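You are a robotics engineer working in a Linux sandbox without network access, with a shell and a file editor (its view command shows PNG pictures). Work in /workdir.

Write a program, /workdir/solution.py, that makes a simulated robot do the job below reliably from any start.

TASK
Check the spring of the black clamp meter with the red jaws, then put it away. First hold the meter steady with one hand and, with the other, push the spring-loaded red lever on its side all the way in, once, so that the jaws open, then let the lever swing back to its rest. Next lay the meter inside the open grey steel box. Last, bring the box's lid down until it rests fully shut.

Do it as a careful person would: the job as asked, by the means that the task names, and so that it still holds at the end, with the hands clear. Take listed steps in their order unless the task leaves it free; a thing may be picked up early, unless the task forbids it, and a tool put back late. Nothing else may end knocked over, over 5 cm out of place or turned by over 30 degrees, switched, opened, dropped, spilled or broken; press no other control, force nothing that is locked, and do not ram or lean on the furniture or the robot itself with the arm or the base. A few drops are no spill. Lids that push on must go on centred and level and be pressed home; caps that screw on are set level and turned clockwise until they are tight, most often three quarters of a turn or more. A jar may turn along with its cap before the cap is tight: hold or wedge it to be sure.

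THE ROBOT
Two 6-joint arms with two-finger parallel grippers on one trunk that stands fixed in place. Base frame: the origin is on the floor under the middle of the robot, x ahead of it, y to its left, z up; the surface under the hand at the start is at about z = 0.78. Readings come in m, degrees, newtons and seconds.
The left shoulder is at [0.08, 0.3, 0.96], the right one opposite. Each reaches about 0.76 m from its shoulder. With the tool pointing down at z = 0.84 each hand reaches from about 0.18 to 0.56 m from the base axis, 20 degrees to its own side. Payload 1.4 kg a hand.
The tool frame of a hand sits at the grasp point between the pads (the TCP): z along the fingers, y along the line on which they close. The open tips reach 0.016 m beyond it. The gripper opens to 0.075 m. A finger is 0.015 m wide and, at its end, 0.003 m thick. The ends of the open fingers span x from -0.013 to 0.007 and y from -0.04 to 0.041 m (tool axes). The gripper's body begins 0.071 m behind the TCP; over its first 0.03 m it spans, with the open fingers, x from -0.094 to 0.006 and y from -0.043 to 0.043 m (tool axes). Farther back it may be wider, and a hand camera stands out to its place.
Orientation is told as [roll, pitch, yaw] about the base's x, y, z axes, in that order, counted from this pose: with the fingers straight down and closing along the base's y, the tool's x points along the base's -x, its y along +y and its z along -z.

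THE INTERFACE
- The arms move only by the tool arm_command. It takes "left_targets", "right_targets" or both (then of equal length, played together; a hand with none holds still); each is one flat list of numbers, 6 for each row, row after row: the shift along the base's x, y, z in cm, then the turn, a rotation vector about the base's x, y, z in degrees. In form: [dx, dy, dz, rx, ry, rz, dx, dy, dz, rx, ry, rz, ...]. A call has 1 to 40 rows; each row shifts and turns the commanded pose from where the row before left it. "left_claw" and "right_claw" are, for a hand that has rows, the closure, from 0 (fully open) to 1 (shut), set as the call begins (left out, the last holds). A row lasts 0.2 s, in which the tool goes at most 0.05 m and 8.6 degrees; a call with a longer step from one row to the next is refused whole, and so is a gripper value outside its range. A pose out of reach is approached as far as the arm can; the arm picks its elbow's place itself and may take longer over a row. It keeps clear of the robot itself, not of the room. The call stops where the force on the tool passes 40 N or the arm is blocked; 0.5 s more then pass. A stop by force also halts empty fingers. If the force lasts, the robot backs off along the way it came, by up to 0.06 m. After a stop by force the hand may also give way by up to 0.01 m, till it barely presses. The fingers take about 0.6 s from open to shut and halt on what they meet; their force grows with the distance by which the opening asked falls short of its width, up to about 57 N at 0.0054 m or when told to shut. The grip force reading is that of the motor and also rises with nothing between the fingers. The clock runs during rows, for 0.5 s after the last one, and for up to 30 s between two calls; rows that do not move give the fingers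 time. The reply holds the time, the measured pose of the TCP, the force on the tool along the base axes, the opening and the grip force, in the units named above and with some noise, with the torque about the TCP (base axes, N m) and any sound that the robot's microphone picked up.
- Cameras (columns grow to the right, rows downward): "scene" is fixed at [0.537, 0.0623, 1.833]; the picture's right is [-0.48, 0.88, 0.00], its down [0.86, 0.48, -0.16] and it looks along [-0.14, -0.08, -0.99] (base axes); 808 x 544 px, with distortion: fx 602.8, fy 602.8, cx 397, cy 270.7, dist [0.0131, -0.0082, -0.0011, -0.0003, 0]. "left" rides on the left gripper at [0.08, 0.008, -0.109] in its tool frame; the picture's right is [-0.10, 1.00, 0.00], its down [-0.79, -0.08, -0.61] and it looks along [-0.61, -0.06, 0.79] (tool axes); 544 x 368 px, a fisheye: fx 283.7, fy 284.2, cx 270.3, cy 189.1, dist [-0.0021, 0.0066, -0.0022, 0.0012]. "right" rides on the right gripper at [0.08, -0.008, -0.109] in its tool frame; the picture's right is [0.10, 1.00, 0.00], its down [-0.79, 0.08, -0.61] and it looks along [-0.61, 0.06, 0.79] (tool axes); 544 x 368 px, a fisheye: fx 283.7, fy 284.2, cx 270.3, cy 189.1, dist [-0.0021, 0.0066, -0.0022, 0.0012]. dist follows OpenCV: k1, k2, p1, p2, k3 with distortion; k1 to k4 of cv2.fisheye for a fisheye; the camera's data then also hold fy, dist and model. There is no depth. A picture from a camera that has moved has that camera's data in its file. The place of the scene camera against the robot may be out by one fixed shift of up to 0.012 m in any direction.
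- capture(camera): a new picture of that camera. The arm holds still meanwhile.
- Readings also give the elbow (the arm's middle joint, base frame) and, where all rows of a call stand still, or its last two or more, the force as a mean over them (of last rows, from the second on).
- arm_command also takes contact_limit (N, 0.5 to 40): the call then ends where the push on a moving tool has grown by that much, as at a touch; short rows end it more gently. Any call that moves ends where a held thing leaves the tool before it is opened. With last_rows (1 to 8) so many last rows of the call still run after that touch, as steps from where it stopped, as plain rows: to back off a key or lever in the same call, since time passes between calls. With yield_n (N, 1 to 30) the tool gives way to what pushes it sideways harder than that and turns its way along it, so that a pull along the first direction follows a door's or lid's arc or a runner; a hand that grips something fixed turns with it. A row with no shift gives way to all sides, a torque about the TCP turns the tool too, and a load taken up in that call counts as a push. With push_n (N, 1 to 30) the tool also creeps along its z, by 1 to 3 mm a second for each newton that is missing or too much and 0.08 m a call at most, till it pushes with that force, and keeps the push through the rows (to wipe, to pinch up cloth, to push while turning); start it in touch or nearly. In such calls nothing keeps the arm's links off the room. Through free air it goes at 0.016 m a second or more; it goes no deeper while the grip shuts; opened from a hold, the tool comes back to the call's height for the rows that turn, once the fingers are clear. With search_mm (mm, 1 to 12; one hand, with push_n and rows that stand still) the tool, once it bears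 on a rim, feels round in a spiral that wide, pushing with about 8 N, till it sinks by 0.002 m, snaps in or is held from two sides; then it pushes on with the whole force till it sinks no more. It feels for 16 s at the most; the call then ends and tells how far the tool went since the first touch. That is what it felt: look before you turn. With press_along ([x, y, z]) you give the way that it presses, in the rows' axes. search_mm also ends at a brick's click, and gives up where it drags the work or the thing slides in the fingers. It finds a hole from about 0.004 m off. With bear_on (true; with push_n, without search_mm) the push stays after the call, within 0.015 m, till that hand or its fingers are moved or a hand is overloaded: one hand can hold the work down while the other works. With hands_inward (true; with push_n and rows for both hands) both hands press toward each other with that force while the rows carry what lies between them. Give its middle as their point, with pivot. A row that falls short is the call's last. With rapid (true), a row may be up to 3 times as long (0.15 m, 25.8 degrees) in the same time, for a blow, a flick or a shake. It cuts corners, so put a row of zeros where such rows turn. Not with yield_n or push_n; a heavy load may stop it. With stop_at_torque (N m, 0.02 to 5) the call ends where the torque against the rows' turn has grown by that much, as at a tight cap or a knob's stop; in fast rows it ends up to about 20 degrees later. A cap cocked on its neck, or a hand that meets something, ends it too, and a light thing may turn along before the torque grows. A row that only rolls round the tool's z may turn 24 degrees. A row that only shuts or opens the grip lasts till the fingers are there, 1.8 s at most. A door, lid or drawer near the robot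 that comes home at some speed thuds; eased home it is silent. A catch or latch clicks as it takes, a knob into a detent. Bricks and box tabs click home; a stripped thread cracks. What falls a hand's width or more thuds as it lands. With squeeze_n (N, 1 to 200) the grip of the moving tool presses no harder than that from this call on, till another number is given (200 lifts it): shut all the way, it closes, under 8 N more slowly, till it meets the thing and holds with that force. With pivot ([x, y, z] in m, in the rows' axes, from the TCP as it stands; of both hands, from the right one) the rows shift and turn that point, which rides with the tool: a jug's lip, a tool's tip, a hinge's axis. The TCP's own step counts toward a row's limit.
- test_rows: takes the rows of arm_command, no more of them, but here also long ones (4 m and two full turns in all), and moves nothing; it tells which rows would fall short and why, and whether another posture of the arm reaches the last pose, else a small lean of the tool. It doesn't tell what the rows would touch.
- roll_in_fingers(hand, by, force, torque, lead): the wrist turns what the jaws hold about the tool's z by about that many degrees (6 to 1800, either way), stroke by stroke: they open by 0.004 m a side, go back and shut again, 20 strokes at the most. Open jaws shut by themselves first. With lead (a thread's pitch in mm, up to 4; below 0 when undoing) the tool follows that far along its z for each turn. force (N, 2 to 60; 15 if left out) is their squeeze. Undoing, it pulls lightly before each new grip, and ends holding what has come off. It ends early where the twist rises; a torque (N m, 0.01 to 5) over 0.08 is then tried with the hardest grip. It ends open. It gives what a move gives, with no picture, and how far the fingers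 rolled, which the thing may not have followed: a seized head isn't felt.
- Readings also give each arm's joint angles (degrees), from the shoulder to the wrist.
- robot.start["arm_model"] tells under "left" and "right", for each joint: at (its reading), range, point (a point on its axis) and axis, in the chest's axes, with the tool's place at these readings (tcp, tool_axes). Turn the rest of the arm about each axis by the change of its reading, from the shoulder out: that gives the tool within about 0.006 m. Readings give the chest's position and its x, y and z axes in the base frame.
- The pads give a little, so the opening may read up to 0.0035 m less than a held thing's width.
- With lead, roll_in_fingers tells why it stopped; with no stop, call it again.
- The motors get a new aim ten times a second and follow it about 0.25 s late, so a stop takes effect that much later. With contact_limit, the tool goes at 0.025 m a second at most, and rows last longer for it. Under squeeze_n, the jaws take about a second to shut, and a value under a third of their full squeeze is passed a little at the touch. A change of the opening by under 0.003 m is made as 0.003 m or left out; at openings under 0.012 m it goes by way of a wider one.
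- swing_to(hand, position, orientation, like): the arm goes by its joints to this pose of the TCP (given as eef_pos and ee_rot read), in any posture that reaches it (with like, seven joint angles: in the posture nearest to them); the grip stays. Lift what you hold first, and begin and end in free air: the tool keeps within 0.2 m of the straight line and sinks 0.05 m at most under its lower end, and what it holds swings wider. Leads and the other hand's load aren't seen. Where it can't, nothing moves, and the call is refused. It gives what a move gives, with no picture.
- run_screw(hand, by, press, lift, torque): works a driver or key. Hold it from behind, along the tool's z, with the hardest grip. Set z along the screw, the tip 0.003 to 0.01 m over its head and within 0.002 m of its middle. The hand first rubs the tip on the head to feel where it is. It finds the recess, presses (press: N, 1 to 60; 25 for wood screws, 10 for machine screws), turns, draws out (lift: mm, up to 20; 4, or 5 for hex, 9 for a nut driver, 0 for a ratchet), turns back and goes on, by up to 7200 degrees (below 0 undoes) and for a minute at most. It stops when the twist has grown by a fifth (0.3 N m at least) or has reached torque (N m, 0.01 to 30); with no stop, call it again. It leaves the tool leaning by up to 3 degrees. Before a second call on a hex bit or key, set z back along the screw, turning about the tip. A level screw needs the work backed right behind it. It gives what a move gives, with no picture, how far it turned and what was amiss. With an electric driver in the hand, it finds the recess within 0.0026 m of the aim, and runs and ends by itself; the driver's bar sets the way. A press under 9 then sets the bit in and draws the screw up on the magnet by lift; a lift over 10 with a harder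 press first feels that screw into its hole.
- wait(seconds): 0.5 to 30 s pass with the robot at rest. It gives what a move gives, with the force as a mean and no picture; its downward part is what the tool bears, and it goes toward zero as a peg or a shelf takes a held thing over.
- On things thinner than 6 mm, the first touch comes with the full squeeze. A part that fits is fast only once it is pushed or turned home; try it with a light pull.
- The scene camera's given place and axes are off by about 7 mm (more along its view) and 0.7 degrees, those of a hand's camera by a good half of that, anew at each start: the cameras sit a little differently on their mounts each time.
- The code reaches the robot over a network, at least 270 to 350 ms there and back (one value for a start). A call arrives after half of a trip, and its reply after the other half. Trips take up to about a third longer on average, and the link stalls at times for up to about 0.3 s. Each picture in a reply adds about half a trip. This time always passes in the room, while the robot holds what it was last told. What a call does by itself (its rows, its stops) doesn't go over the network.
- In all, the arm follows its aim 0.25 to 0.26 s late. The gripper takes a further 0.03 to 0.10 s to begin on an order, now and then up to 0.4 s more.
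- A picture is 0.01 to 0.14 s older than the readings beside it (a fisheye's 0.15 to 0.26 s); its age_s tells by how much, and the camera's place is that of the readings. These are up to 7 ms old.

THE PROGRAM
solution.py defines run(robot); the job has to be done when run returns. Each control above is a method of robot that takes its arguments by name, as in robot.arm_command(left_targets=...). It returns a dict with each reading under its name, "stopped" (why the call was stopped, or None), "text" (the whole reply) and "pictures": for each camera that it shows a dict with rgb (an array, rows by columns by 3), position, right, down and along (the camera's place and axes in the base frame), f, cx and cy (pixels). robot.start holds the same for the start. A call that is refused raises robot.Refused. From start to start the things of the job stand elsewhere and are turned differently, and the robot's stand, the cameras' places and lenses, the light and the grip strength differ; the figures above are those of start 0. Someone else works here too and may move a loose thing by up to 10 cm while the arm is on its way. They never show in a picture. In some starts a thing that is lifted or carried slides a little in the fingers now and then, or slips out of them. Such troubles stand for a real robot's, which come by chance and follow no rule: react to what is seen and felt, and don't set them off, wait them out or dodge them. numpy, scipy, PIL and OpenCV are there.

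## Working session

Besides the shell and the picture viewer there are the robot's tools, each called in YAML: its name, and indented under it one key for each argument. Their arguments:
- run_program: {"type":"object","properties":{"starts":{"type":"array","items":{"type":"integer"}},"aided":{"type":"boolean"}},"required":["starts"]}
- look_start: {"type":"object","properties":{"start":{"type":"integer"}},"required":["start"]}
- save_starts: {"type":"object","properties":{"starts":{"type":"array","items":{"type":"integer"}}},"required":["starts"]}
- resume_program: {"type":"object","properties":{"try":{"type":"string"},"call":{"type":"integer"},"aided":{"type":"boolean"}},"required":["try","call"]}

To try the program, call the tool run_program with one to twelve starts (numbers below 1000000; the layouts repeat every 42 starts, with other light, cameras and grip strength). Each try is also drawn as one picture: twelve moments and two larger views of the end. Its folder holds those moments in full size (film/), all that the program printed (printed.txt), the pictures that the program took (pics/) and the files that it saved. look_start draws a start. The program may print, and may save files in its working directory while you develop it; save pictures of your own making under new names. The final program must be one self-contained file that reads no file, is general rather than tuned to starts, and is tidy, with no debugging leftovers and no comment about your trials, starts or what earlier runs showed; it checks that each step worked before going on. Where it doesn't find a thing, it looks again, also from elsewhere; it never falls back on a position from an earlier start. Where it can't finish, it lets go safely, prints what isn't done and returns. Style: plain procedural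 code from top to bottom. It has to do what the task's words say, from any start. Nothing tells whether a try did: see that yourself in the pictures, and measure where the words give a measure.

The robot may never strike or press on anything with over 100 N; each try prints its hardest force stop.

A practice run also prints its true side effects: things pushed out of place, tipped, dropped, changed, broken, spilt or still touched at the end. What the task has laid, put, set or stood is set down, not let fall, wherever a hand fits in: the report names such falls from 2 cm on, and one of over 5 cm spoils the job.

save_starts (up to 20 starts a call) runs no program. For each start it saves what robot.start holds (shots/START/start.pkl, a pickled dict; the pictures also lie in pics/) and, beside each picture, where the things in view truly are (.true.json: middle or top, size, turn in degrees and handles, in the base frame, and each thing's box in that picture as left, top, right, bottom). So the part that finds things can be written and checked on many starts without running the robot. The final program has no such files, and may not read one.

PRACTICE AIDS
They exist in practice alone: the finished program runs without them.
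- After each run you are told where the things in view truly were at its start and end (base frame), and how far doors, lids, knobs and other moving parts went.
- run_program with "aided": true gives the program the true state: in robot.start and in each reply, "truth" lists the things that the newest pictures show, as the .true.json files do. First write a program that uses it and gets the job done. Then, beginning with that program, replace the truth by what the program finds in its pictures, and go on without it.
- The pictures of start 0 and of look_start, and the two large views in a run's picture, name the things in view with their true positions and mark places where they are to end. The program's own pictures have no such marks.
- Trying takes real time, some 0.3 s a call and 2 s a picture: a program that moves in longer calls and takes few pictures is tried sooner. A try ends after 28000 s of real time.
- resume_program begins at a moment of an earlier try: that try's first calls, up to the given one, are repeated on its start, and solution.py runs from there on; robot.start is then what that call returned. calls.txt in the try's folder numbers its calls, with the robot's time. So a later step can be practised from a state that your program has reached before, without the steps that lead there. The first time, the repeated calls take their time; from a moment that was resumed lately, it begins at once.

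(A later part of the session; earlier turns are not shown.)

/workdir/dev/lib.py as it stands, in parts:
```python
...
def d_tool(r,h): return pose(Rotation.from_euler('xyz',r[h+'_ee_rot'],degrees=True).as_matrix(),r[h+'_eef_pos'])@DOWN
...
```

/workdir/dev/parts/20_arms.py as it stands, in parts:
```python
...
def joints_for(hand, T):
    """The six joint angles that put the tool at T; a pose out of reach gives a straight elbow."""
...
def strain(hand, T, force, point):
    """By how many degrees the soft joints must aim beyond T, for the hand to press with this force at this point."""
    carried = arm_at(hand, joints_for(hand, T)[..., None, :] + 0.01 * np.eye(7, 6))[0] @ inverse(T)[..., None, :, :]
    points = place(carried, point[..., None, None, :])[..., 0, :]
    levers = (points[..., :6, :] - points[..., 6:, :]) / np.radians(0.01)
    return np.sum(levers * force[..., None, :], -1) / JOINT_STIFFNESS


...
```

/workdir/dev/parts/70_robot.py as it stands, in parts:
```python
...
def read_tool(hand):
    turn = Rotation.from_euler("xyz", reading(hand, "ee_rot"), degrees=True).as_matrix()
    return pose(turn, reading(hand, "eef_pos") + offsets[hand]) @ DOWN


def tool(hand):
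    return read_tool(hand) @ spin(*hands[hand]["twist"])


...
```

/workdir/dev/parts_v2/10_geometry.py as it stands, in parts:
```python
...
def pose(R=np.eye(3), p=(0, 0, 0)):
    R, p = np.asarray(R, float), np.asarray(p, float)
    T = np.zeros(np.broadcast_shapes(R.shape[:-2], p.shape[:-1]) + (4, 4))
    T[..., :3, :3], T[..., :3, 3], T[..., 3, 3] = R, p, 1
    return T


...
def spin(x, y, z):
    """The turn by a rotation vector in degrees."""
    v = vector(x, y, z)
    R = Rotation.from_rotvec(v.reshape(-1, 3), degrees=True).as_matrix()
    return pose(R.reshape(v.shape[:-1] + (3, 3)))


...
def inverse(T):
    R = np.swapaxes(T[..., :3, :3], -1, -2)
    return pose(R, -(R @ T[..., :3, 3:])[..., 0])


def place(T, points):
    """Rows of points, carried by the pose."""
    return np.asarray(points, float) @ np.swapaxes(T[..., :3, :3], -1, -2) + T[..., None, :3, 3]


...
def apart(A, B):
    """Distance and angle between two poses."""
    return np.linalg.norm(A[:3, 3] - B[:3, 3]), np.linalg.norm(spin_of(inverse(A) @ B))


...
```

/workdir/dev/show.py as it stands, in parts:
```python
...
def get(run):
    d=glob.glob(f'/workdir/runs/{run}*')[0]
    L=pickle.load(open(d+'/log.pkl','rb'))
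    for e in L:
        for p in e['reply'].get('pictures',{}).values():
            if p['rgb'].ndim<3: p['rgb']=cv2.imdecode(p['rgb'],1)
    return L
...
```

```bash
cd /workdir/dev; cat t30.py; ls ../runs | tail -32; python t30.py 023_0 2>&1 | tail -20; grep -n "angle\|==\|!!" ../runs/023*/trace.txt | cut -c1-170 | head -90
```

```text
from show import *
np.set_printoptions(precision=1,suppress=True)
for run in sys.argv[1:]:
    L=get(run)
    for h in HANDS: offsets[h]=np.zeros(3)
    aim={h:d_tool(L[0]['reading'],h) for h in HANDS}
    best=None;prev=None
    for i,e in enumerate(L):
        if e['name']!='arm_command': continue
        r=e['reply']
        h='left' if 'left_targets' in e['kw'] else 'right'
        rows=np.reshape(e['kw'][h+'_targets'],(-1,6))
        m=re.search(r'stopped in row (\d+)',r['stopped'] or '')
        sh=re.search(r"out of reach.*?row (\d+)", r["text"])
        if m: rows=rows[:int(m[1])]
        if sh and not m: rows=rows[:int(sh[1])-1]
        for row in rows:
            aim[h]=pose((spin(*row[3:])@aim[h])[:3,:3],aim[h][:3,3]+row[:3]/100)
        ref=e['reading'] if m else r
        if ref[h+'_finger_gap']<0.01:
            o=OTHER[h];d,a=apart(aim[h],d_tool(ref,h));q=np.delete(ref[h+'_joint angles'],2);qo=np.delete(ref[o+'_joint angles'],2)
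            B=lambda k,qq:body_balls(k,qq,hand_balls(ref[k+'_finger_gap']))
            qa,qoa=joints_for(h,aim[h]),joints_for(o,aim[o])
            s='%s %d %s %3.0fmm %4.1fdeg qa %s gaps aim-aim %.0f aim-real %.0f real %.0f vec %s rows %s'%(run[:3]+run[9:],e['n'],h[0],1000*d,a,qa,1000*between(B(h,qa),B(o,qoa)),1000*between(B(h,qa),B(o,qo)),1000*between(B(h,q),B(o,qo)),1000*(aim[h]-d_tool(ref,h))[:3,3],rows.sum(0))
            if m and 'blocked' in r['stopped']: print('  ok',prev);print('STOP',s);best=None
            elif best is None or d>best[0]: best=d,s
            prev=s
        if r['stopped']: aim={k:d_tool(r,k) for k in HANDS}
    if best and best[0]>0.04: print(' MAX',best[1])
018_start0
018_start10
018_start3
018_start9
019_start0
019_start10
019_start16
019_start17
019_start28
019_start31
020_start28
021_start28
022_start0
022_start10
022_start17
022_start28
023_start0
023_start16
023_start17
023_start28
023_start3
023_start7
024_start28
025_start28
026_start28
027_start0
028_start0
029_start3
030_start28
031_start28
032_start28
033_start28
Traceback (most recent call last):
  File "/workdir/dev/t30.py", line 4, in <module>
    L=get(run)
  File "/workdir/dev/show.py", line 5, in get
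    d=glob.glob(f'/workdir/runs/{run}*')[0]
      ~~~~~~~~~~~~~~~~~~~~~~~~~~~~~~~~~~^^^
IndexError: list index out of range
../runs/023_start0/trace.txt:14:== carry right g6 roll0 to (412 -250 795 y150) from (494 -245 795 y83)
../runs/023_start0/trace.txt:34:  !! next_move the right hand was stopped (stopped in row 3 (right hand): the held thing left the tool; the commanded pose is now the meas
../runs/023_start0/trace.txt:44:== carry right g3 roll0 to (412 -225 795 y150) from (495 -249 795 y82)
../runs/023_start0/trace.txt:66:  !! next_move the right hand was stopped (stopped in row 1 (right hand): the held thing left the tool; the commanded pose is now the meas
../runs/023_start0/trace.txt:76:== carry right g7 roll0 to (412 -225 795 y150) from (497 -250 795 y83)
../runs/023_start0/trace.txt:118:== check right g9 p35 from (416 -229 795 y150)
../runs/023_start0/trace.txt:189:  angle 15.1 true 16.9 pusher at [ -1.5 -36.6   6.1]
../runs/023_start0/trace.txt:208:  angle 20.6 true 24.0 pusher at [ -1.7 -29.3   6.8]
../runs/023_start0/trace.txt:218:  angle -0.0 true -0.0 pusher at [  9.9 -69.9   4.6]
../runs/023_start0/trace.txt:232:== carry right g6 roll0 to (412 -75 795 y165) from (412 -235 795 y152)
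../runs/023_start0/trace.txt:270:== carry left g0 roll0 to (567 153 802 y108) BOX from (415 -78 795 y165)
../runs/023_start0/trace.txt:323:== lid ('right', 7, 12)
../runs/023_start0/trace.txt:338:  lidangle 0.4 true -0.0
../runs/023_start16/trace.txt:14:== carry right g17 roll0 to (460 -75 795 y120) from (542 -52 795 y40)
../runs/023_start16/trace.txt:58:== carry right g17 roll0 to (500 -50 795 y15) from (466 -78 795 y119)
../runs/023_start16/trace.txt:100:== check left g13 p33 from (501 -43 795 y17)
../runs/023_start16/trace.txt:176:  angle 22.5 true 24.0 pusher at [ -6.7 -30.5   7.1]
../runs/023_start16/trace.txt:189:  angle 22.7 true 24.0 pusher at [ -5.8 -28.8   6.6]
../runs/023_start16/trace.txt:208:  angle 0.2 true -0.0 pusher at [  4.2 -67.3  12.7]
../runs/023_start16/trace.txt:229:== carry left g15 roll0 to (479 203 799 y-85) BOX from (502 -42 795 y17)
../runs/023_start16/trace.txt:262:  !! next_move the left hand cannot reach that far
../runs/023_start16/trace.txt:271:== carry left g15 roll0 to (479 203 799 y-85) BOX from (503 -41 795 y17)
../runs/023_start16/trace.txt:280:  !! spot the meter is not where it was
../runs/023_start16/trace.txt:282:  !! next_move the meter is not where it was
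../runs/023_start16/trace.txt:291:== carry right g17 roll0 to (500 -25 795 y0) from (540 -86 795 y30)
../runs/023_start16/trace.txt:334:== carry left g17 roll0 to (479 203 799 y-85) BOX from (502 -25 795 y-1)
../runs/023_start16/trace.txt:383:== lid ('right', 7, 12)
../runs/023_start16/trace.txt:397:  lidangle 0.7 true -0.0
../runs/023_start17/trace.txt:14:== carry right g0 roll0 to (488 -225 795 y165) from (539 -221 795 y-170)
../runs/023_start17/trace.txt:21:  !! spot the meter is not where it was
../runs/023_start17/trace.txt:23:  !! next_move the meter is not where it was
../runs/023_start17/trace.txt:32:== carry right g0 roll0 to (488 -200 795 y165) from (555 -279 795 y174)
../runs/023_start17/trace.txt:70:== check right g5 p27 from (486 -198 795 y165)
../runs/023_start17/trace.txt:138:  angle 17.7 true 18.4 pusher at [  0.7 -39.4   7.4]
../runs/023_start17/trace.txt:155:  angle 22.2 true 23.2 pusher at [  0.5 -34.7   8.1]
../runs/023_start17/trace.txt:170:  angle 22.4 true 23.5 pusher at [  0.9 -33.    8.4]
../runs/023_start17/trace.txt:196:  angle -0.3 true -0.0 pusher at [  9.5 -70.1  10.2]
../runs/023_start17/trace.txt:215:== carry right g3 roll0 to (508 -200 795 y90) from (487 -198 795 y165)
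../runs/023_start17/trace.txt:254:== carry right g17 roll0 to (548 -75 795 y-30) from (511 -199 795 y91)
../runs/023_start17/trace.txt:293:== carry left g15 roll6 to (568 153 799 y29) BOX from (544 -66 795 y-32)
../runs/023_start17/trace.txt:341:== lid ('right', 7, 12)
../runs/023_start17/trace.txt:355:  lidangle -0.6 true -0.0
../runs/023_start28/trace.txt:14:== carry right g19 roll0 to (484 -150 795 y105) from (531 -114 795 y-11)
../runs/023_start28/trace.txt:53:== carry right g6 roll0 to (444 -275 795 y165) from (488 -153 795 y105)
../runs/023_start28/trace.txt:95:== check right g7 p27 from (444 -277 795 y165)
../runs/023_start28/trace.txt:158:  angle 0.1 true -0.0 pusher at [ 10.8 -66.9   4.5]
../runs/023_start28/trace.txt:164:  !! next_move the lever did not go in
../runs/023_start28/trace.txt:173:== carry right g6 roll0 to (444 -250 795 y165) from (444 -283 795 y167)
../runs/023_start28/trace.txt:212:== check right g7 p27 from (446 -252 795 y165)
../runs/023_start28/trace.txt:278:  angle 15.2 true 16.0 pusher at [  1.5 -39.9   7.2]
../runs/023_start28/trace.txt:292:  angle -0.1 true -0.0 pusher at [ 12.1 -70.8   4.7]
../runs/023_start28/trace.txt:299:  !! next_move the lever did not go in
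../runs/023_start28/trace.txt:308:== check right g6 p27 from (446 -256 795 y166)
../runs/023_start28/trace.txt:370:  angle 0.1 true 1.1 pusher at [  6.1 -47.9   6.1]
../runs/023_start28/trace.txt:387:  angle 18.5 true 18.8 pusher at [  1.4 -38.7   7.1]
../runs/023_start28/trace.txt:397:  angle 0.7 true -0.0 pusher at [ 11.5 -70.4   5.8]
../runs/023_start28/trace.txt:411:== carry right g3 roll0 to (484 -150 795 y-60) from (446 -261 795 y167)
../runs/023_start28/trace.txt:452:== carry left g15 roll0 to (631 134 802 y-71) BOX from (489 -153 795 y-60)
../runs/023_start28/trace.txt:507:== lid ('left', 10, 12)
../runs/023_start28/trace.txt:510:  !! spot the left hand does not see the box
../runs/023_start28/trace.txt:512:  !! next_move the left hand does not see the box
../runs/023_start28/trace.txt:520:== lid ('left', 12, 12)
../runs/023_start28/trace.txt:535:  lidangle 0.3 true -0.0
../runs/023_start3/trace.txt:13:== carry right g0 roll0 to (448 -250 795 y165) from (544 -214 795 y-119)
../runs/023_start3/trace.txt:55:== check right g7 p27 from (445 -249 795 y165)
../runs/023_start3/trace.txt:123:  angle 19.7 true 19.8 pusher at [  1.  -38.2   7.1]
../runs/023_start3/trace.txt:138:  angle 22.3 true 23.5 pusher at [  1.  -34.7   7.5]
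../runs/023_start3/trace.txt:153:  angle 22.6 true 23.6 pusher at [  1.8 -32.8   7.9]
../runs/023_start3/trace.txt:176:  angle -0.6 true -0.0 pusher at [ 10.6 -72.1   8.6]
../runs/023_start3/trace.txt:193:== carry right g6 roll0 to (508 -150 795 y-45) from (444 -251 795 y164)
../runs/023_start3/trace.txt:233:== carry left g16 roll6 to (535 54 799 y-50) BOX from (520 -145 795 y-45)
../runs/023_start3/trace.txt:283:== lid ('left', 7, 12)
../runs/023_start3/trace.txt:297:  lidangle -0.6 true -0.0
../runs/023_start7/trace.txt:13:== carry right g0 roll-12 to (364 -250 795 y150) from (454 -167 795 y-176)
../runs/023_start7/trace.txt:52:== check right g9 p35 from (364 -246 795 y151)
../runs/023_start7/trace.txt:120:  angle 19.0 true 21.5 pusher at [ -1.5 -35.3   5.7]
../runs/023_start7/trace.txt:135:  angle 22.9 true 24.0 pusher at [ -1.3 -31.9   6.2]
../runs/023_start7/trace.txt:151:  angle 0.1 true -0.0 pusher at [  9.2 -67.2   6.5]
../runs/023_start7/trace.txt:166:== carry right g6 roll0 to (384 -125 795 y-75) from (360 -250 795 y152)
../runs/023_start7/trace.txt:202:== carry left g17 roll0 to (532 31 799 y-70) BOX from (394 -134 795 y-75)
../runs/023_start7/trace.txt:255:== lid ('left', 7, 12)
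../runs/023_start7/trace.txt:264:  !! spot the left hand does not see the box
../runs/023_start7/trace.txt:266:  !! next_move the left hand does not see the box
../runs/023_start7/trace.txt:274:== lid ('left', 9, 12)
../runs/023_start7/trace.txt:288:  lidangle -0.4 true -0.0
```

```bash
cd /workdir/dev; cat show.py | head -30; cat > t38.py <<'E'
from show import *
np.set_printoptions(precision=1,suppress=True,linewidth=220)
for run in sys.argv[1:]:
    L=get(run);print(run)
    zero=lambda:[offsets.__setitem__(h,np.zeros(3)) for h in HANDS]
    zero()
    aim={h:d_tool(L[0]['reading'],h) for h in HANDS}
    for i,e in enumerate(L[:-1]):
        if e['name']!='arm_command':
            if e['kw'].get('camera')=='scene' and 'pusher' in globals() and pusher: print('      lever',e['truth'].get('lever'))
            continue
        r=e['reply'];zero()
        h='left' if 'left_targets' in e['kw'] else 'right'
        rows=np.reshape(e['kw'][h+'_targets'],(-1,6))
        m=re.search(r'stopped in row (\d+)',r['stopped'] or '')
        sh=re.search(r"out of reach.*?row (\d+)", r["text"])
        if m: rows=rows[:int(m[1])]
        if sh and not m: rows=rows[:int(sh[1])-1]
        for row in rows:
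            aim[h]=pose((spin(*row[3:])@aim[h])[:3,:3],aim[h][:3,3]+row[:3]/100)
        H=pickle.loads(L[i+1]['hands']);W=pickle.loads(e['world'])
        pusher=any(r[k+'_finger_gap']<0.01 and H[k]['slack'] is not None for k in HANDS)
        if r[h+'_finger_gap']<0.01 and H[h]['slack'] is not None:
            true=apart(aim[h],d_tool(r,h))[0]
            offsets.update(e['shift']);link['reading']=r;hands[h]['twist']=H[h]['twist']
            M=W['meter'];way=M[:3,1];point=place(M,[(-0.002,-0.034,0)])[0]
            pn=strain(h,tool(h),way,point);lev=np.radians(pn)*JOINT_STIFFNESS;give=lev@pn
            dq=joints_for(h,H[h]['aim'])-joints_for(h,read_tool(h))
            F=lev@dq/give
            print(e['n'],h[0],'lag %.0f/%.0f'%(1000*true,1000*apart(H[h]['aim'],read_tool(h))[0]),'F %.1f'%F,'at',1000*(inverse(M)@tool(h))[:3,3],'res',dq-F*pn,'Fr',M[:3,:3].T@r[h+'_force'],'give %.1f'%(1000*give),r['stopped'] and 'STOP' or '')
        if r['stopped']: zero();aim={k:d_tool(r,k) for k in HANDS}
E
python t38.py 023_start0 023_start17 023_start7 023_start16
```

```text
"""show.py run [n n n...] : captures of a run with best fits"""
from lib import *
import sys
def get(run):
    d=glob.glob(f'/workdir/runs/{run}*')[0]
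    L=pickle.load(open(d+'/log.pkl','rb'))
    for e in L:
        for p in e['reply'].get('pictures',{}).values():
            if p['rgb'].ndim<3: p['rgb']=cv2.imdecode(p['rgb'],1)
    return L
def restore(e):
    world.clear();world.update(pickle.loads(e['world']));hands.update(pickle.loads(e['hands']));link['reading']=e['reading'];offsets.update(e['shift'])
    class R:
        def capture(s,camera): return e['reply']
    link['robot']=R()
    return look(e['kw']['camera'])
if __name__=='__main__':
    L=get(sys.argv[1]);ns=[int(a) for a in sys.argv[2:]];ims=[]
    for e in L:
        if e['name']!='capture' or (ns and e['n'] not in ns): continue
        v=restore(e);items=[];txt=''
        for name in ('meter','box'):
            F=[f for f in e.get('fits',[]) if f[0]==name]
            if F:
                _,v['camera'],f=max(F,key=lambda f:f[2]['score']);items.append((BOX_CLOSE if name=='box' and e['kw']['camera']!='scene' else MODELS[name][0],f['pose'],f['angle'],(0,255,0) if name=='meter' else (0,255,255)));txt+=' %s %.2f/%d'%(name,f['match'],f['points'])
        im=draw(v,items,1,os.environ.get('MASK','0')=='1')
        if im.shape[0]!=368: im=cv2.resize(im,(544,368),interpolation=cv2.INTER_AREA)
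        cv2.putText(im,'%d %s'%(e['n'],e['kw']['camera'])+txt,(5,360),0,0.55,(255,255,0),1,cv2.LINE_AA);ims.append(im)
    sheet(ims,min(len(ims),4 if len(ims)>9 else 3))
023_start0
89 l lag 5/6 F 0.2 at [ 11.9 -66.1   1.3] res [-0.   0.1 -0.9  0.5  0.2  0.6] Fr [ 7.2 -3.5  1.6] give 6.4 
90 l lag 4/6 F 0.2 at [  9.  -60.8   5.6] res [-0.1 -0.  -0.8  0.4 -0.2  0.5] Fr [-2.8  0.1 -0.1] give 6.4 
91 l lag 6/4 F 0.2 at [  6.1 -56.    7.2] res [-0.1  0.3 -1.2  1.  -0.2  0.7] Fr [ 8.1 -4.2  0.5] give 6.4 
92 l lag 6/5 F 0.4 at [  5.3 -52.    5.4] res [-0.1  0.3 -1.1  0.5 -0.   0.4] Fr [ 7.8 -4.   0.6] give 6.4 
93 l lag 8/10 F 1.1 at [  4.8 -51.4   4.9] res [-0.1  0.5 -1.1 -0.3  0.4  0.4] Fr [ 9.6 -5.2  2.3] give 6.4 
94 l lag 11/13 F 1.8 at [  4.2 -50.7   5.3] res [-0.1 -0.1  0.3 -1.7  0.3  0.5] Fr [ 4.9 -4.6  2.3] give 6.4 
95 l lag 14/17 F 2.2 at [  1.5 -48.6   4.4] res [-0.2 -0.5  0.5 -1.  -0.2  0.4] Fr [-4.6 -0.4  1.3] give 6.4 
96 l lag 19/22 F 3.0 at [  3.2 -48.7   4.3] res [-0.2 -0.1 -0.6 -0.2 -0.2  0.5] Fr [ 7.1 -5.7  0.3] give 6.4 
97 l lag 24/28 F 3.8 at [  2.8 -48.5   4.6] res [-0.3 -0.2 -0.8  0.2 -0.5  0.4] Fr [-1.2 -2.7  0.6] give 6.4 
98 l lag 29/32 F 4.4 at [  3.1 -47.5   4.9] res [-0.4 -0.3 -0.9  0.4 -0.8  0.2] Fr [-0.4 -3.6 -0.3] give 6.4 
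100 l lag 34/37 F 5.2 at [  3.4 -47.5   5.2] res [-0.5  0.1 -1.6  0.8 -1.1  0.3] Fr [-2.8 -3.  -0.6] give 6.4 
102 l lag 38/42 F 5.8 at [  3.4 -46.4   4.6] res [-0.6 -0.1 -1.5  0.6 -1.4  0.3] Fr [ 8.  -8.2 -0.1] give 6.4 
104 l lag 42/46 F 6.3 at [  2.7 -45.2   5.1] res [-0.6  0.  -1.8  0.8 -1.5  0.4] Fr [ 6.6 -8.1 -1.2] give 6.4 
106 l lag 45/49 F 6.7 at [  1.1 -42.9   5.1] res [-0.6 -0.2 -1.5  0.6 -1.4  0.6] Fr [ 7.2 -7.8 -0.8] give 6.4 
108 l lag 48/51 F 7.1 at [ -0.5 -40.4   6.1] res [-0.5 -0.5 -0.9  0.2 -1.1  0.7] Fr [-6.1 -2.  -2.1] give 6.4 
110 l lag 52/55 F 7.7 at [ -0.5 -39.5   5.5] res [-0.4 -0.5 -0.9  0.2 -0.9  0.6] Fr [ 4.  -8.4 -0.8] give 6.4 
112 l lag 54/58 F 8.0 at [ -1.5 -36.6   6.3] res [-0.4 -0.6 -1.   0.8 -1.2  0.2] Fr [-4.  -5.1 -0.6] give 6.4 
      lever 16.9
117 l lag 59/62 F 8.6 at [ -1.5 -35.6   5.8] res [-0.4 -0.2 -2.   2.2 -1.1  0.2] Fr [  4.3 -10.2  -1.4] give 6.4 
119 l lag 63/66 F 9.2 at [ -1.5 -34.5   6.1] res [-0.4 -0.4 -1.5  2.1 -1.5 -0.1] Fr [ 4.9 -9.1 -1.7] give 6.4 
121 l lag 67/70 F 9.8 at [ -1.6 -33.5   6.8] res [-0.4 -0.6 -0.9  1.9 -1.7 -0.2] Fr [  2.  -10.1  -4.2] give 6.4 
123 l lag 70/72 F 10.1 at [ -2.1 -30.2   6.7] res [-0.4 -0.6 -1.3  3.  -2.2 -0.4] Fr [ 0.3 -9.4 -1.1] give 6.4 
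125 l lag 74/77 F 10.8 at [ -1.7 -29.8   6.4] res [-0.4 -0.5 -1.1  3.1 -2.2 -0.2] Fr [  9.7 -13.7  -2.3] give 6.4 
127 l lag 79/81 F 11.5 at [ -1.8 -29.2   7.2] res [-0.5 -0.6 -0.8  3.1 -2.7 -0.3] Fr [-15.6  -3.5  -1.7] give 6.4 
      lever 24.0
023_start17
58 l lag 5/4 F 0.4 at [ 11.  -69.    3.3] res [ 0.1 -0.2 -0.2  0.4  0.5  0.4] Fr [ 8.9 -3.9  1.3] give 5.8 
59 l lag 4/6 F 0.4 at [ 12.4 -63.8   6.3] res [ 0.  -0.3 -0.3  0.3  0.4  0.5] Fr [-2.1  0.3 -1. ] give 5.9 
60 l lag 7/2 F 0.3 at [  7.3 -58.3  10.8] res [ 0.1  0.  -0.3  0.6  0.4  0.6] Fr [ 5.3 -4.3 -0.1] give 5.9 
61 l lag 6/4 F 0.5 at [  7.3 -54.2   5.6] res [ 0.   0.3 -1.1  1.2  0.3  0.5] Fr [ 9.9 -5.3  1.7] give 5.9 
62 l lag 7/7 F 1.0 at [  6.6 -52.6   5.9] res [-0.   0.4 -1.1  0.6  0.4  0.4] Fr [10.  -6.6  1.7] give 5.9 
63 l lag 10/12 F 1.8 at [  6.  -51.9   6. ] res [-0.   0.2 -0.5 -0.3  0.4  0.4] Fr [ 7.8 -5.4  0.6] give 5.9 
64 l lag 14/17 F 2.5 at [  5.5 -51.2   5.9] res [-0.1 -0.2  0.2 -0.9  0.2  0.5] Fr [ 1.3 -3.4  1.1] give 5.9 
65 l lag 18/22 F 3.2 at [  4.9 -50.1   6.2] res [-0.1 -0.3  0.2 -0.6  0.1  0.5] Fr [-3.2 -1.1  1. ] give 5.9 
66 l lag 23/27 F 4.0 at [  4.9 -49.6   6.1] res [-0.1 -0.2 -0.3 -0.3  0.1  0.7] Fr [ 8.7 -8.   1.2] give 5.9 
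67 l lag 28/32 F 4.8 at [  5.1 -49.4   6.4] res [-0.2 -0.1 -0.4 -0.3 -0.2  0.7] Fr [ 6.4 -8.2  0.6] give 5.9 
69 l lag 32/37 F 5.5 at [  5.  -48.4   6.3] res [-0.3 -0.1 -0.5 -0.2 -0.6  0.6] Fr [ 7.3 -8.1  0.5] give 5.9 
71 l lag 36/40 F 6.0 at [  3.8 -46.5   6.8] res [-0.3 -0.2 -0.3 -0.2 -0.7  0.7] Fr [ 9.6 -9.2  0.1] give 5.9 
73 l lag 39/44 F 6.5 at [  2.6 -44.4   6.8] res [-0.3 -0.1 -0.7  0.2 -0.7  0.7] Fr [  8.9 -10.6  -0.2] give 5.9 
75 l lag 43/47 F 7.0 at [  1.9 -42.7   6.9] res [-0.3 -0.  -1.   0.5 -0.7  0.6] Fr [  8.5 -10.8   0.4] give 5.9 
77 l lag 46/51 F 7.6 at [  1.3 -41.1   6.9] res [-0.3 -0.3 -0.2 -0.1 -0.5  0.6] Fr [ 13.1 -12.9  -0.1] give 5.8 
79 l lag 50/54 F 8.1 at [  0.6 -39.4   7.6] res [-0.3 -0.4  0.2 -0.3 -0.7  0.5] Fr [-1.6 -6.4  0.2] give 5.9 
      lever 18.4
84 l lag 54/58 F 8.8 at [  0.3 -38.    8. ] res [-0.3 -0.4  0.3 -0.1 -1.1  0.4] Fr [-5.9 -4.4 -0.4] give 5.9 
86 l lag 58/62 F 9.3 at [  0.1 -36.2   7.9] res [-0.3 -0.5  0.5  0.1 -1.5  0.4] Fr [ 0.  -8.3 -0.8] give 5.9 
88 l lag 63/67 F 10.1 at [  0.2 -35.7   7.7] res [-0.3 -0.3  0.2  0.6 -1.5  0.5] Fr [  7.8 -12.3   0.3] give 5.9 
90 l lag 69/72 F 10.9 at [  0.3 -35.3   7.9] res [-0.3 -0.3  0.3  0.8 -1.6  0.4] Fr [  7.9 -13.4  -0.1] give 5.9 
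92 l lag 73/77 F 11.6 at [  0.6 -34.7   7.9] res [-0.3 -0.4  0.6  0.8 -1.8  0.3] Fr [  6.3 -14.2   0.7] give 5.9 
      lever 23.2
97 l lag 78/82 F 12.4 at [  0.6 -34.3   8.1] res [-0.2 -0.3  0.6  1.  -1.9  0.4] Fr [  3.6 -13.    1.3] give 5.9 
99 l lag 83/86 F 13.1 at [  0.9 -33.7   8.2] res [-0.2 -0.2  0.7  1.1 -1.9  0.3] Fr [  7.2 -15.8   0.4] give 5.9 
101 l lag 88/91 F 13.9 at [  1.  -33.2   8.4] res [-0.1 -0.1  0.8  1.1 -2.   0.3] Fr [ -0.3 -13.    1.4] give 5.9 
103 l lag 93/96 F 14.7 at [  0.8 -32.9   8.6] res [-0.1  0.1  0.7  1.3 -1.9  0.2] Fr [ -7.6 -10.9   0.2] give 5.9 
      lever 23.5
023_start7
47 l lag 5/5 F 0.2 at [ 11.5 -65.5   1.6] res [-0.2  0.1 -1.1  1.  -0.2  0.3] Fr [ 4.9 -2.8  0.7] give 6.1 
48 l lag 6/4 F 0.3 at [  7.2 -61.4   7.3] res [-0.1 -0.2  0.1 -0.1 -0.3  0.6] Fr [11.  -6.1  1.9] give 6.2 
49 l lag 5/6 F 0.5 at [  8.1 -57.2   4.7] res [-0.1 -0.3  0.  -0.2 -0.2  0.7] Fr [ 3.8 -2.2  1.3] give 6.1 
50 l lag 6/5 F 0.5 at [  4.8 -52.4   6.6] res [-0.1 -0.2  0.  -0.1 -0.2  0.7] Fr [ 1.5 -1.9  0.6] give 6.1 
51 l lag 9/9 F 1.3 at [  4.1 -51.9   5.5] res [-0.2  0.1 -0.2 -0.5 -0.2  0.9] Fr [ 9.2 -7.1  1.8] give 6.1 
52 l lag 13/13 F 2.0 at [  4.2 -51.3   5.9] res [-0.3 -0.3  1.  -1.8 -0.5  0.8] Fr [ 0.8 -2.7  2.5] give 6.1 
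53 l lag 16/17 F 2.5 at [  2.6 -49.3   4.8] res [-0.3 -0.6  1.1 -1.4 -0.7  0.7] Fr [ 3.  -4.8  2.5] give 6.1 
54 l lag 20/22 F 3.2 at [  2.4 -48.7   4.9] res [-0.3 -0.2 -0.2  0.2 -0.8  0.6] Fr [ 2.7 -6.1  1.9] give 6.1 
55 l lag 26/27 F 4.1 at [  3.7 -48.9   5.1] res [-0.4 -0.  -0.5  0.3 -1.   0.4] Fr [ 7.4 -8.   0.9] give 6.1 
57 l lag 30/32 F 4.7 at [  3.4 -48.1   5.2] res [-0.4 -0.2 -0.2  0.1 -1.3  0.4] Fr [ 5.1 -8.3  0.4] give 6.1 
59 l lag 34/37 F 5.4 at [  2.8 -47.1   5.4] res [-0.5 -0.3 -0.1 -0.1 -1.4  0.5] Fr [ 3.1 -6.8 -0.1] give 6.1 
61 l lag 39/41 F 6.1 at [  2.6 -46.2   5.6] res [-0.5 -0.2 -0.3  0.1 -1.4  0.5] Fr [-1.1 -2.7  0.4] give 6.1 
63 l lag 43/45 F 6.8 at [  2.2 -45.4   5.8] res [-0.5 -0.1 -0.6  0.4 -1.3  0.6] Fr [-4.3 -3.6 -1.6] give 6.1 
65 l lag 46/49 F 7.2 at [  1.2 -42.9   5.2] res [-0.4 -0.2 -0.7  0.7 -1.2  0.5] Fr [ 7.8 -9.9 -0.4] give 6.1 
67 l lag 48/51 F 7.4 at [ -0.3 -39.6   5.4] res [-0.4 -0.3 -0.8  1.  -1.1  0.4] Fr [  8.2 -10.9   0.5] give 6.1 
69 l lag 52/54 F 7.9 at [ -1.  -37.7   5.6] res [-0.3 -0.1 -1.1  1.5 -1.   0.3] Fr [  7.1 -10.2  -1.6] give 6.1 
71 l lag 55/57 F 8.3 at [ -1.4 -35.4   5.6] res [-0.3 -0.5 -0.3  1.1 -1.2  0.2] Fr [  5.5 -11.7  -0.8] give 6.1 
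      lever 21.5
76 l lag 58/60 F 8.8 at [ -2.  -33.4   6.3] res [-0.3 -0.8  0.3  0.9 -1.7  0.1] Fr [-6.5 -4.1 -1.4] give 6.1 
78 l lag 64/65 F 9.6 at [ -1.7 -33.    5.8] res [-0.4 -0.9  0.5  1.  -2.   0.1] Fr [  4.8 -11.7  -0.8] give 6.1 
80 l lag 68/70 F 10.2 at [ -1.5 -32.2   6.2] res [-0.5 -1.1  1.1  0.7 -2.7 -0. ] Fr [-3.9 -6.5 -1.4] give 6.1 
82 l lag 73/75 F 11.0 at [ -1.3 -31.9   6.2] res [-0.5 -1.1  1.2  0.9 -2.9  0.2] Fr [-7.2 -6.6 -0.1] give 6.1 
      lever 24.0
87 l lag 79/80 F 11.8 at [ -1.1 -31.7   6. ] res [-0.5 -1.1  1.1  1.2 -3.2  0.1] Fr [-1.8 -8.8 -0.9] give 6.1 
89 l lag 84/85 F 12.5 at [ -0.9 -31.2   6. ] res [-0.6 -1.1  1.   1.5 -3.6  0.1] Fr [ -0.7 -10.6   1.3] give 6.1 
91 l lag 89/90 F 13.3 at [ -0.7 -31.    6.2] res [-0.6 -0.8  0.7  2.  -3.8 -0. ] Fr [ -1.6 -12.3  -1.1] give 6.1 
023_start16
87 r lag 7/3 F 0.5 at [  3.9 -66.    6.9] res [ 0.2 -0.2  0.2 -0.2  0.6  0.6] Fr [ 5.7 -0.6 -2.3] give 4.8 
88 r lag 8/4 F 0.7 at [  3.1 -61.7   7.3] res [ 0.2 -0.2  0.1 -0.3  0.5  0.8] Fr [ 6.9 -0.5 -1.4] give 4.8 
89 r lag 7/3 F 0.4 at [  3.1 -55.3   7.6] res [ 0.1 -0.5  0.5 -0.5  0.4  0.8] Fr [ 7.  -0.6 -0.7] give 4.8 
90 r lag 8/3 F 0.4 at [ -1.5 -50.3   7.4] res [ 0.2 -0.4  0.2 -0.3  0.7  1. ] Fr [ 7.9 -1.6 -1.2] give 4.8 
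91 r lag 9/6 F 1.3 at [ -1.7 -49.5   7.6] res [ 0.3 -0.1 -0.3  0.3  0.7  0.8] Fr [ 5.8 -1.3 -0.4] give 4.8 
92 r lag 13/11 F 2.2 at [ -2.4 -48.8   7.8] res [ 0.1  0.5 -1.3  1.   0.3  0.2] Fr [-4.  -1.5 -2.8] give 4.8 
93 r lag 15/15 F 3.0 at [ -1.5 -48.1  10.7] res [ 0.   1.  -1.5  1.   0.1  0. ] Fr [-12.1  -1.7  -0.9] give 4.9 
94 r lag 18/19 F 3.9 at [ -1.  -47.4  10.7] res [-0.   1.4 -1.5  0.9 -0.1  0.1] Fr [-5.6 -3.8 -2. ] give 4.9 
95 r lag 22/24 F 4.8 at [ -0.7 -46.7  10.9] res [-0.1  1.3 -0.5  0.1 -0.2  0.2] Fr [-2.3 -4.3  0.3] give 4.9 
98 r lag 25/27 F 5.4 at [ -1.7 -44.7  10.3] res [-0.   1.2  0.2 -0.6 -0.2  0.5] Fr [ 6.1 -4.3  2.2] give 4.9 
100 r lag 26/28 F 5.7 at [ -3.8 -41.    9.5] res [ 0.   1.3  0.3 -0.6 -0.   0.9] Fr [ 2.1 -5.6  3. ] give 4.9 
102 r lag 28/30 F 6.0 at [ -5.3 -37.8   8.7] res [ 0.2  1.5  0.1 -0.6  0.5  1.1] Fr [ 0.4 -5.8  2.8] give 4.8 
104 r lag 29/31 F 6.2 at [ -6.8 -33.8   8.7] res [ 0.3  1.5  0.3 -1.3  0.8  1.2] Fr [ 4.  -7.5  3.6] give 4.8 
106 r lag 32/34 F 6.8 at [ -7.3 -31.8   7.6] res [ 0.3  1.7  0.  -1.7  0.7  1.1] Fr [-3.1 -5.5  3. ] give 4.8 
108 r lag 36/37 F 7.7 at [ -7.1 -30.9   7.3] res [ 0.2  1.9 -0.2 -2.1  0.4  0.8] Fr [-3.9 -7.6  4. ] give 4.8 
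110 r lag 40/41 F 8.6 at [ -6.6 -30.4   7.5] res [ 0.   2.2 -0.7 -2.1  0.1  0.6] Fr [ 6.2 -7.2  4.4] give 4.8 
      lever 24.0
115 r lag 45/46 F 9.6 at [ -6.4 -29.9   6.9] res [-0.1  2.2 -0.7 -2.3 -0.3  0.6] Fr [-2.8 -8.7  3.3] give 4.8 
117 r lag 49/50 F 10.5 at [ -6.4 -29.4   6.6] res [-0.2  2.1 -0.7 -2.5 -0.6  1. ] Fr [-8.5 -9.7  4. ] give 4.8 
119 r lag 53/54 F 11.4 at [ -5.8 -28.8   6.6] res [-0.3  1.8 -0.4 -3.  -0.9  1.2] Fr [-6.6 -9.8  2.8] give 4.8 
      lever 24.0
```

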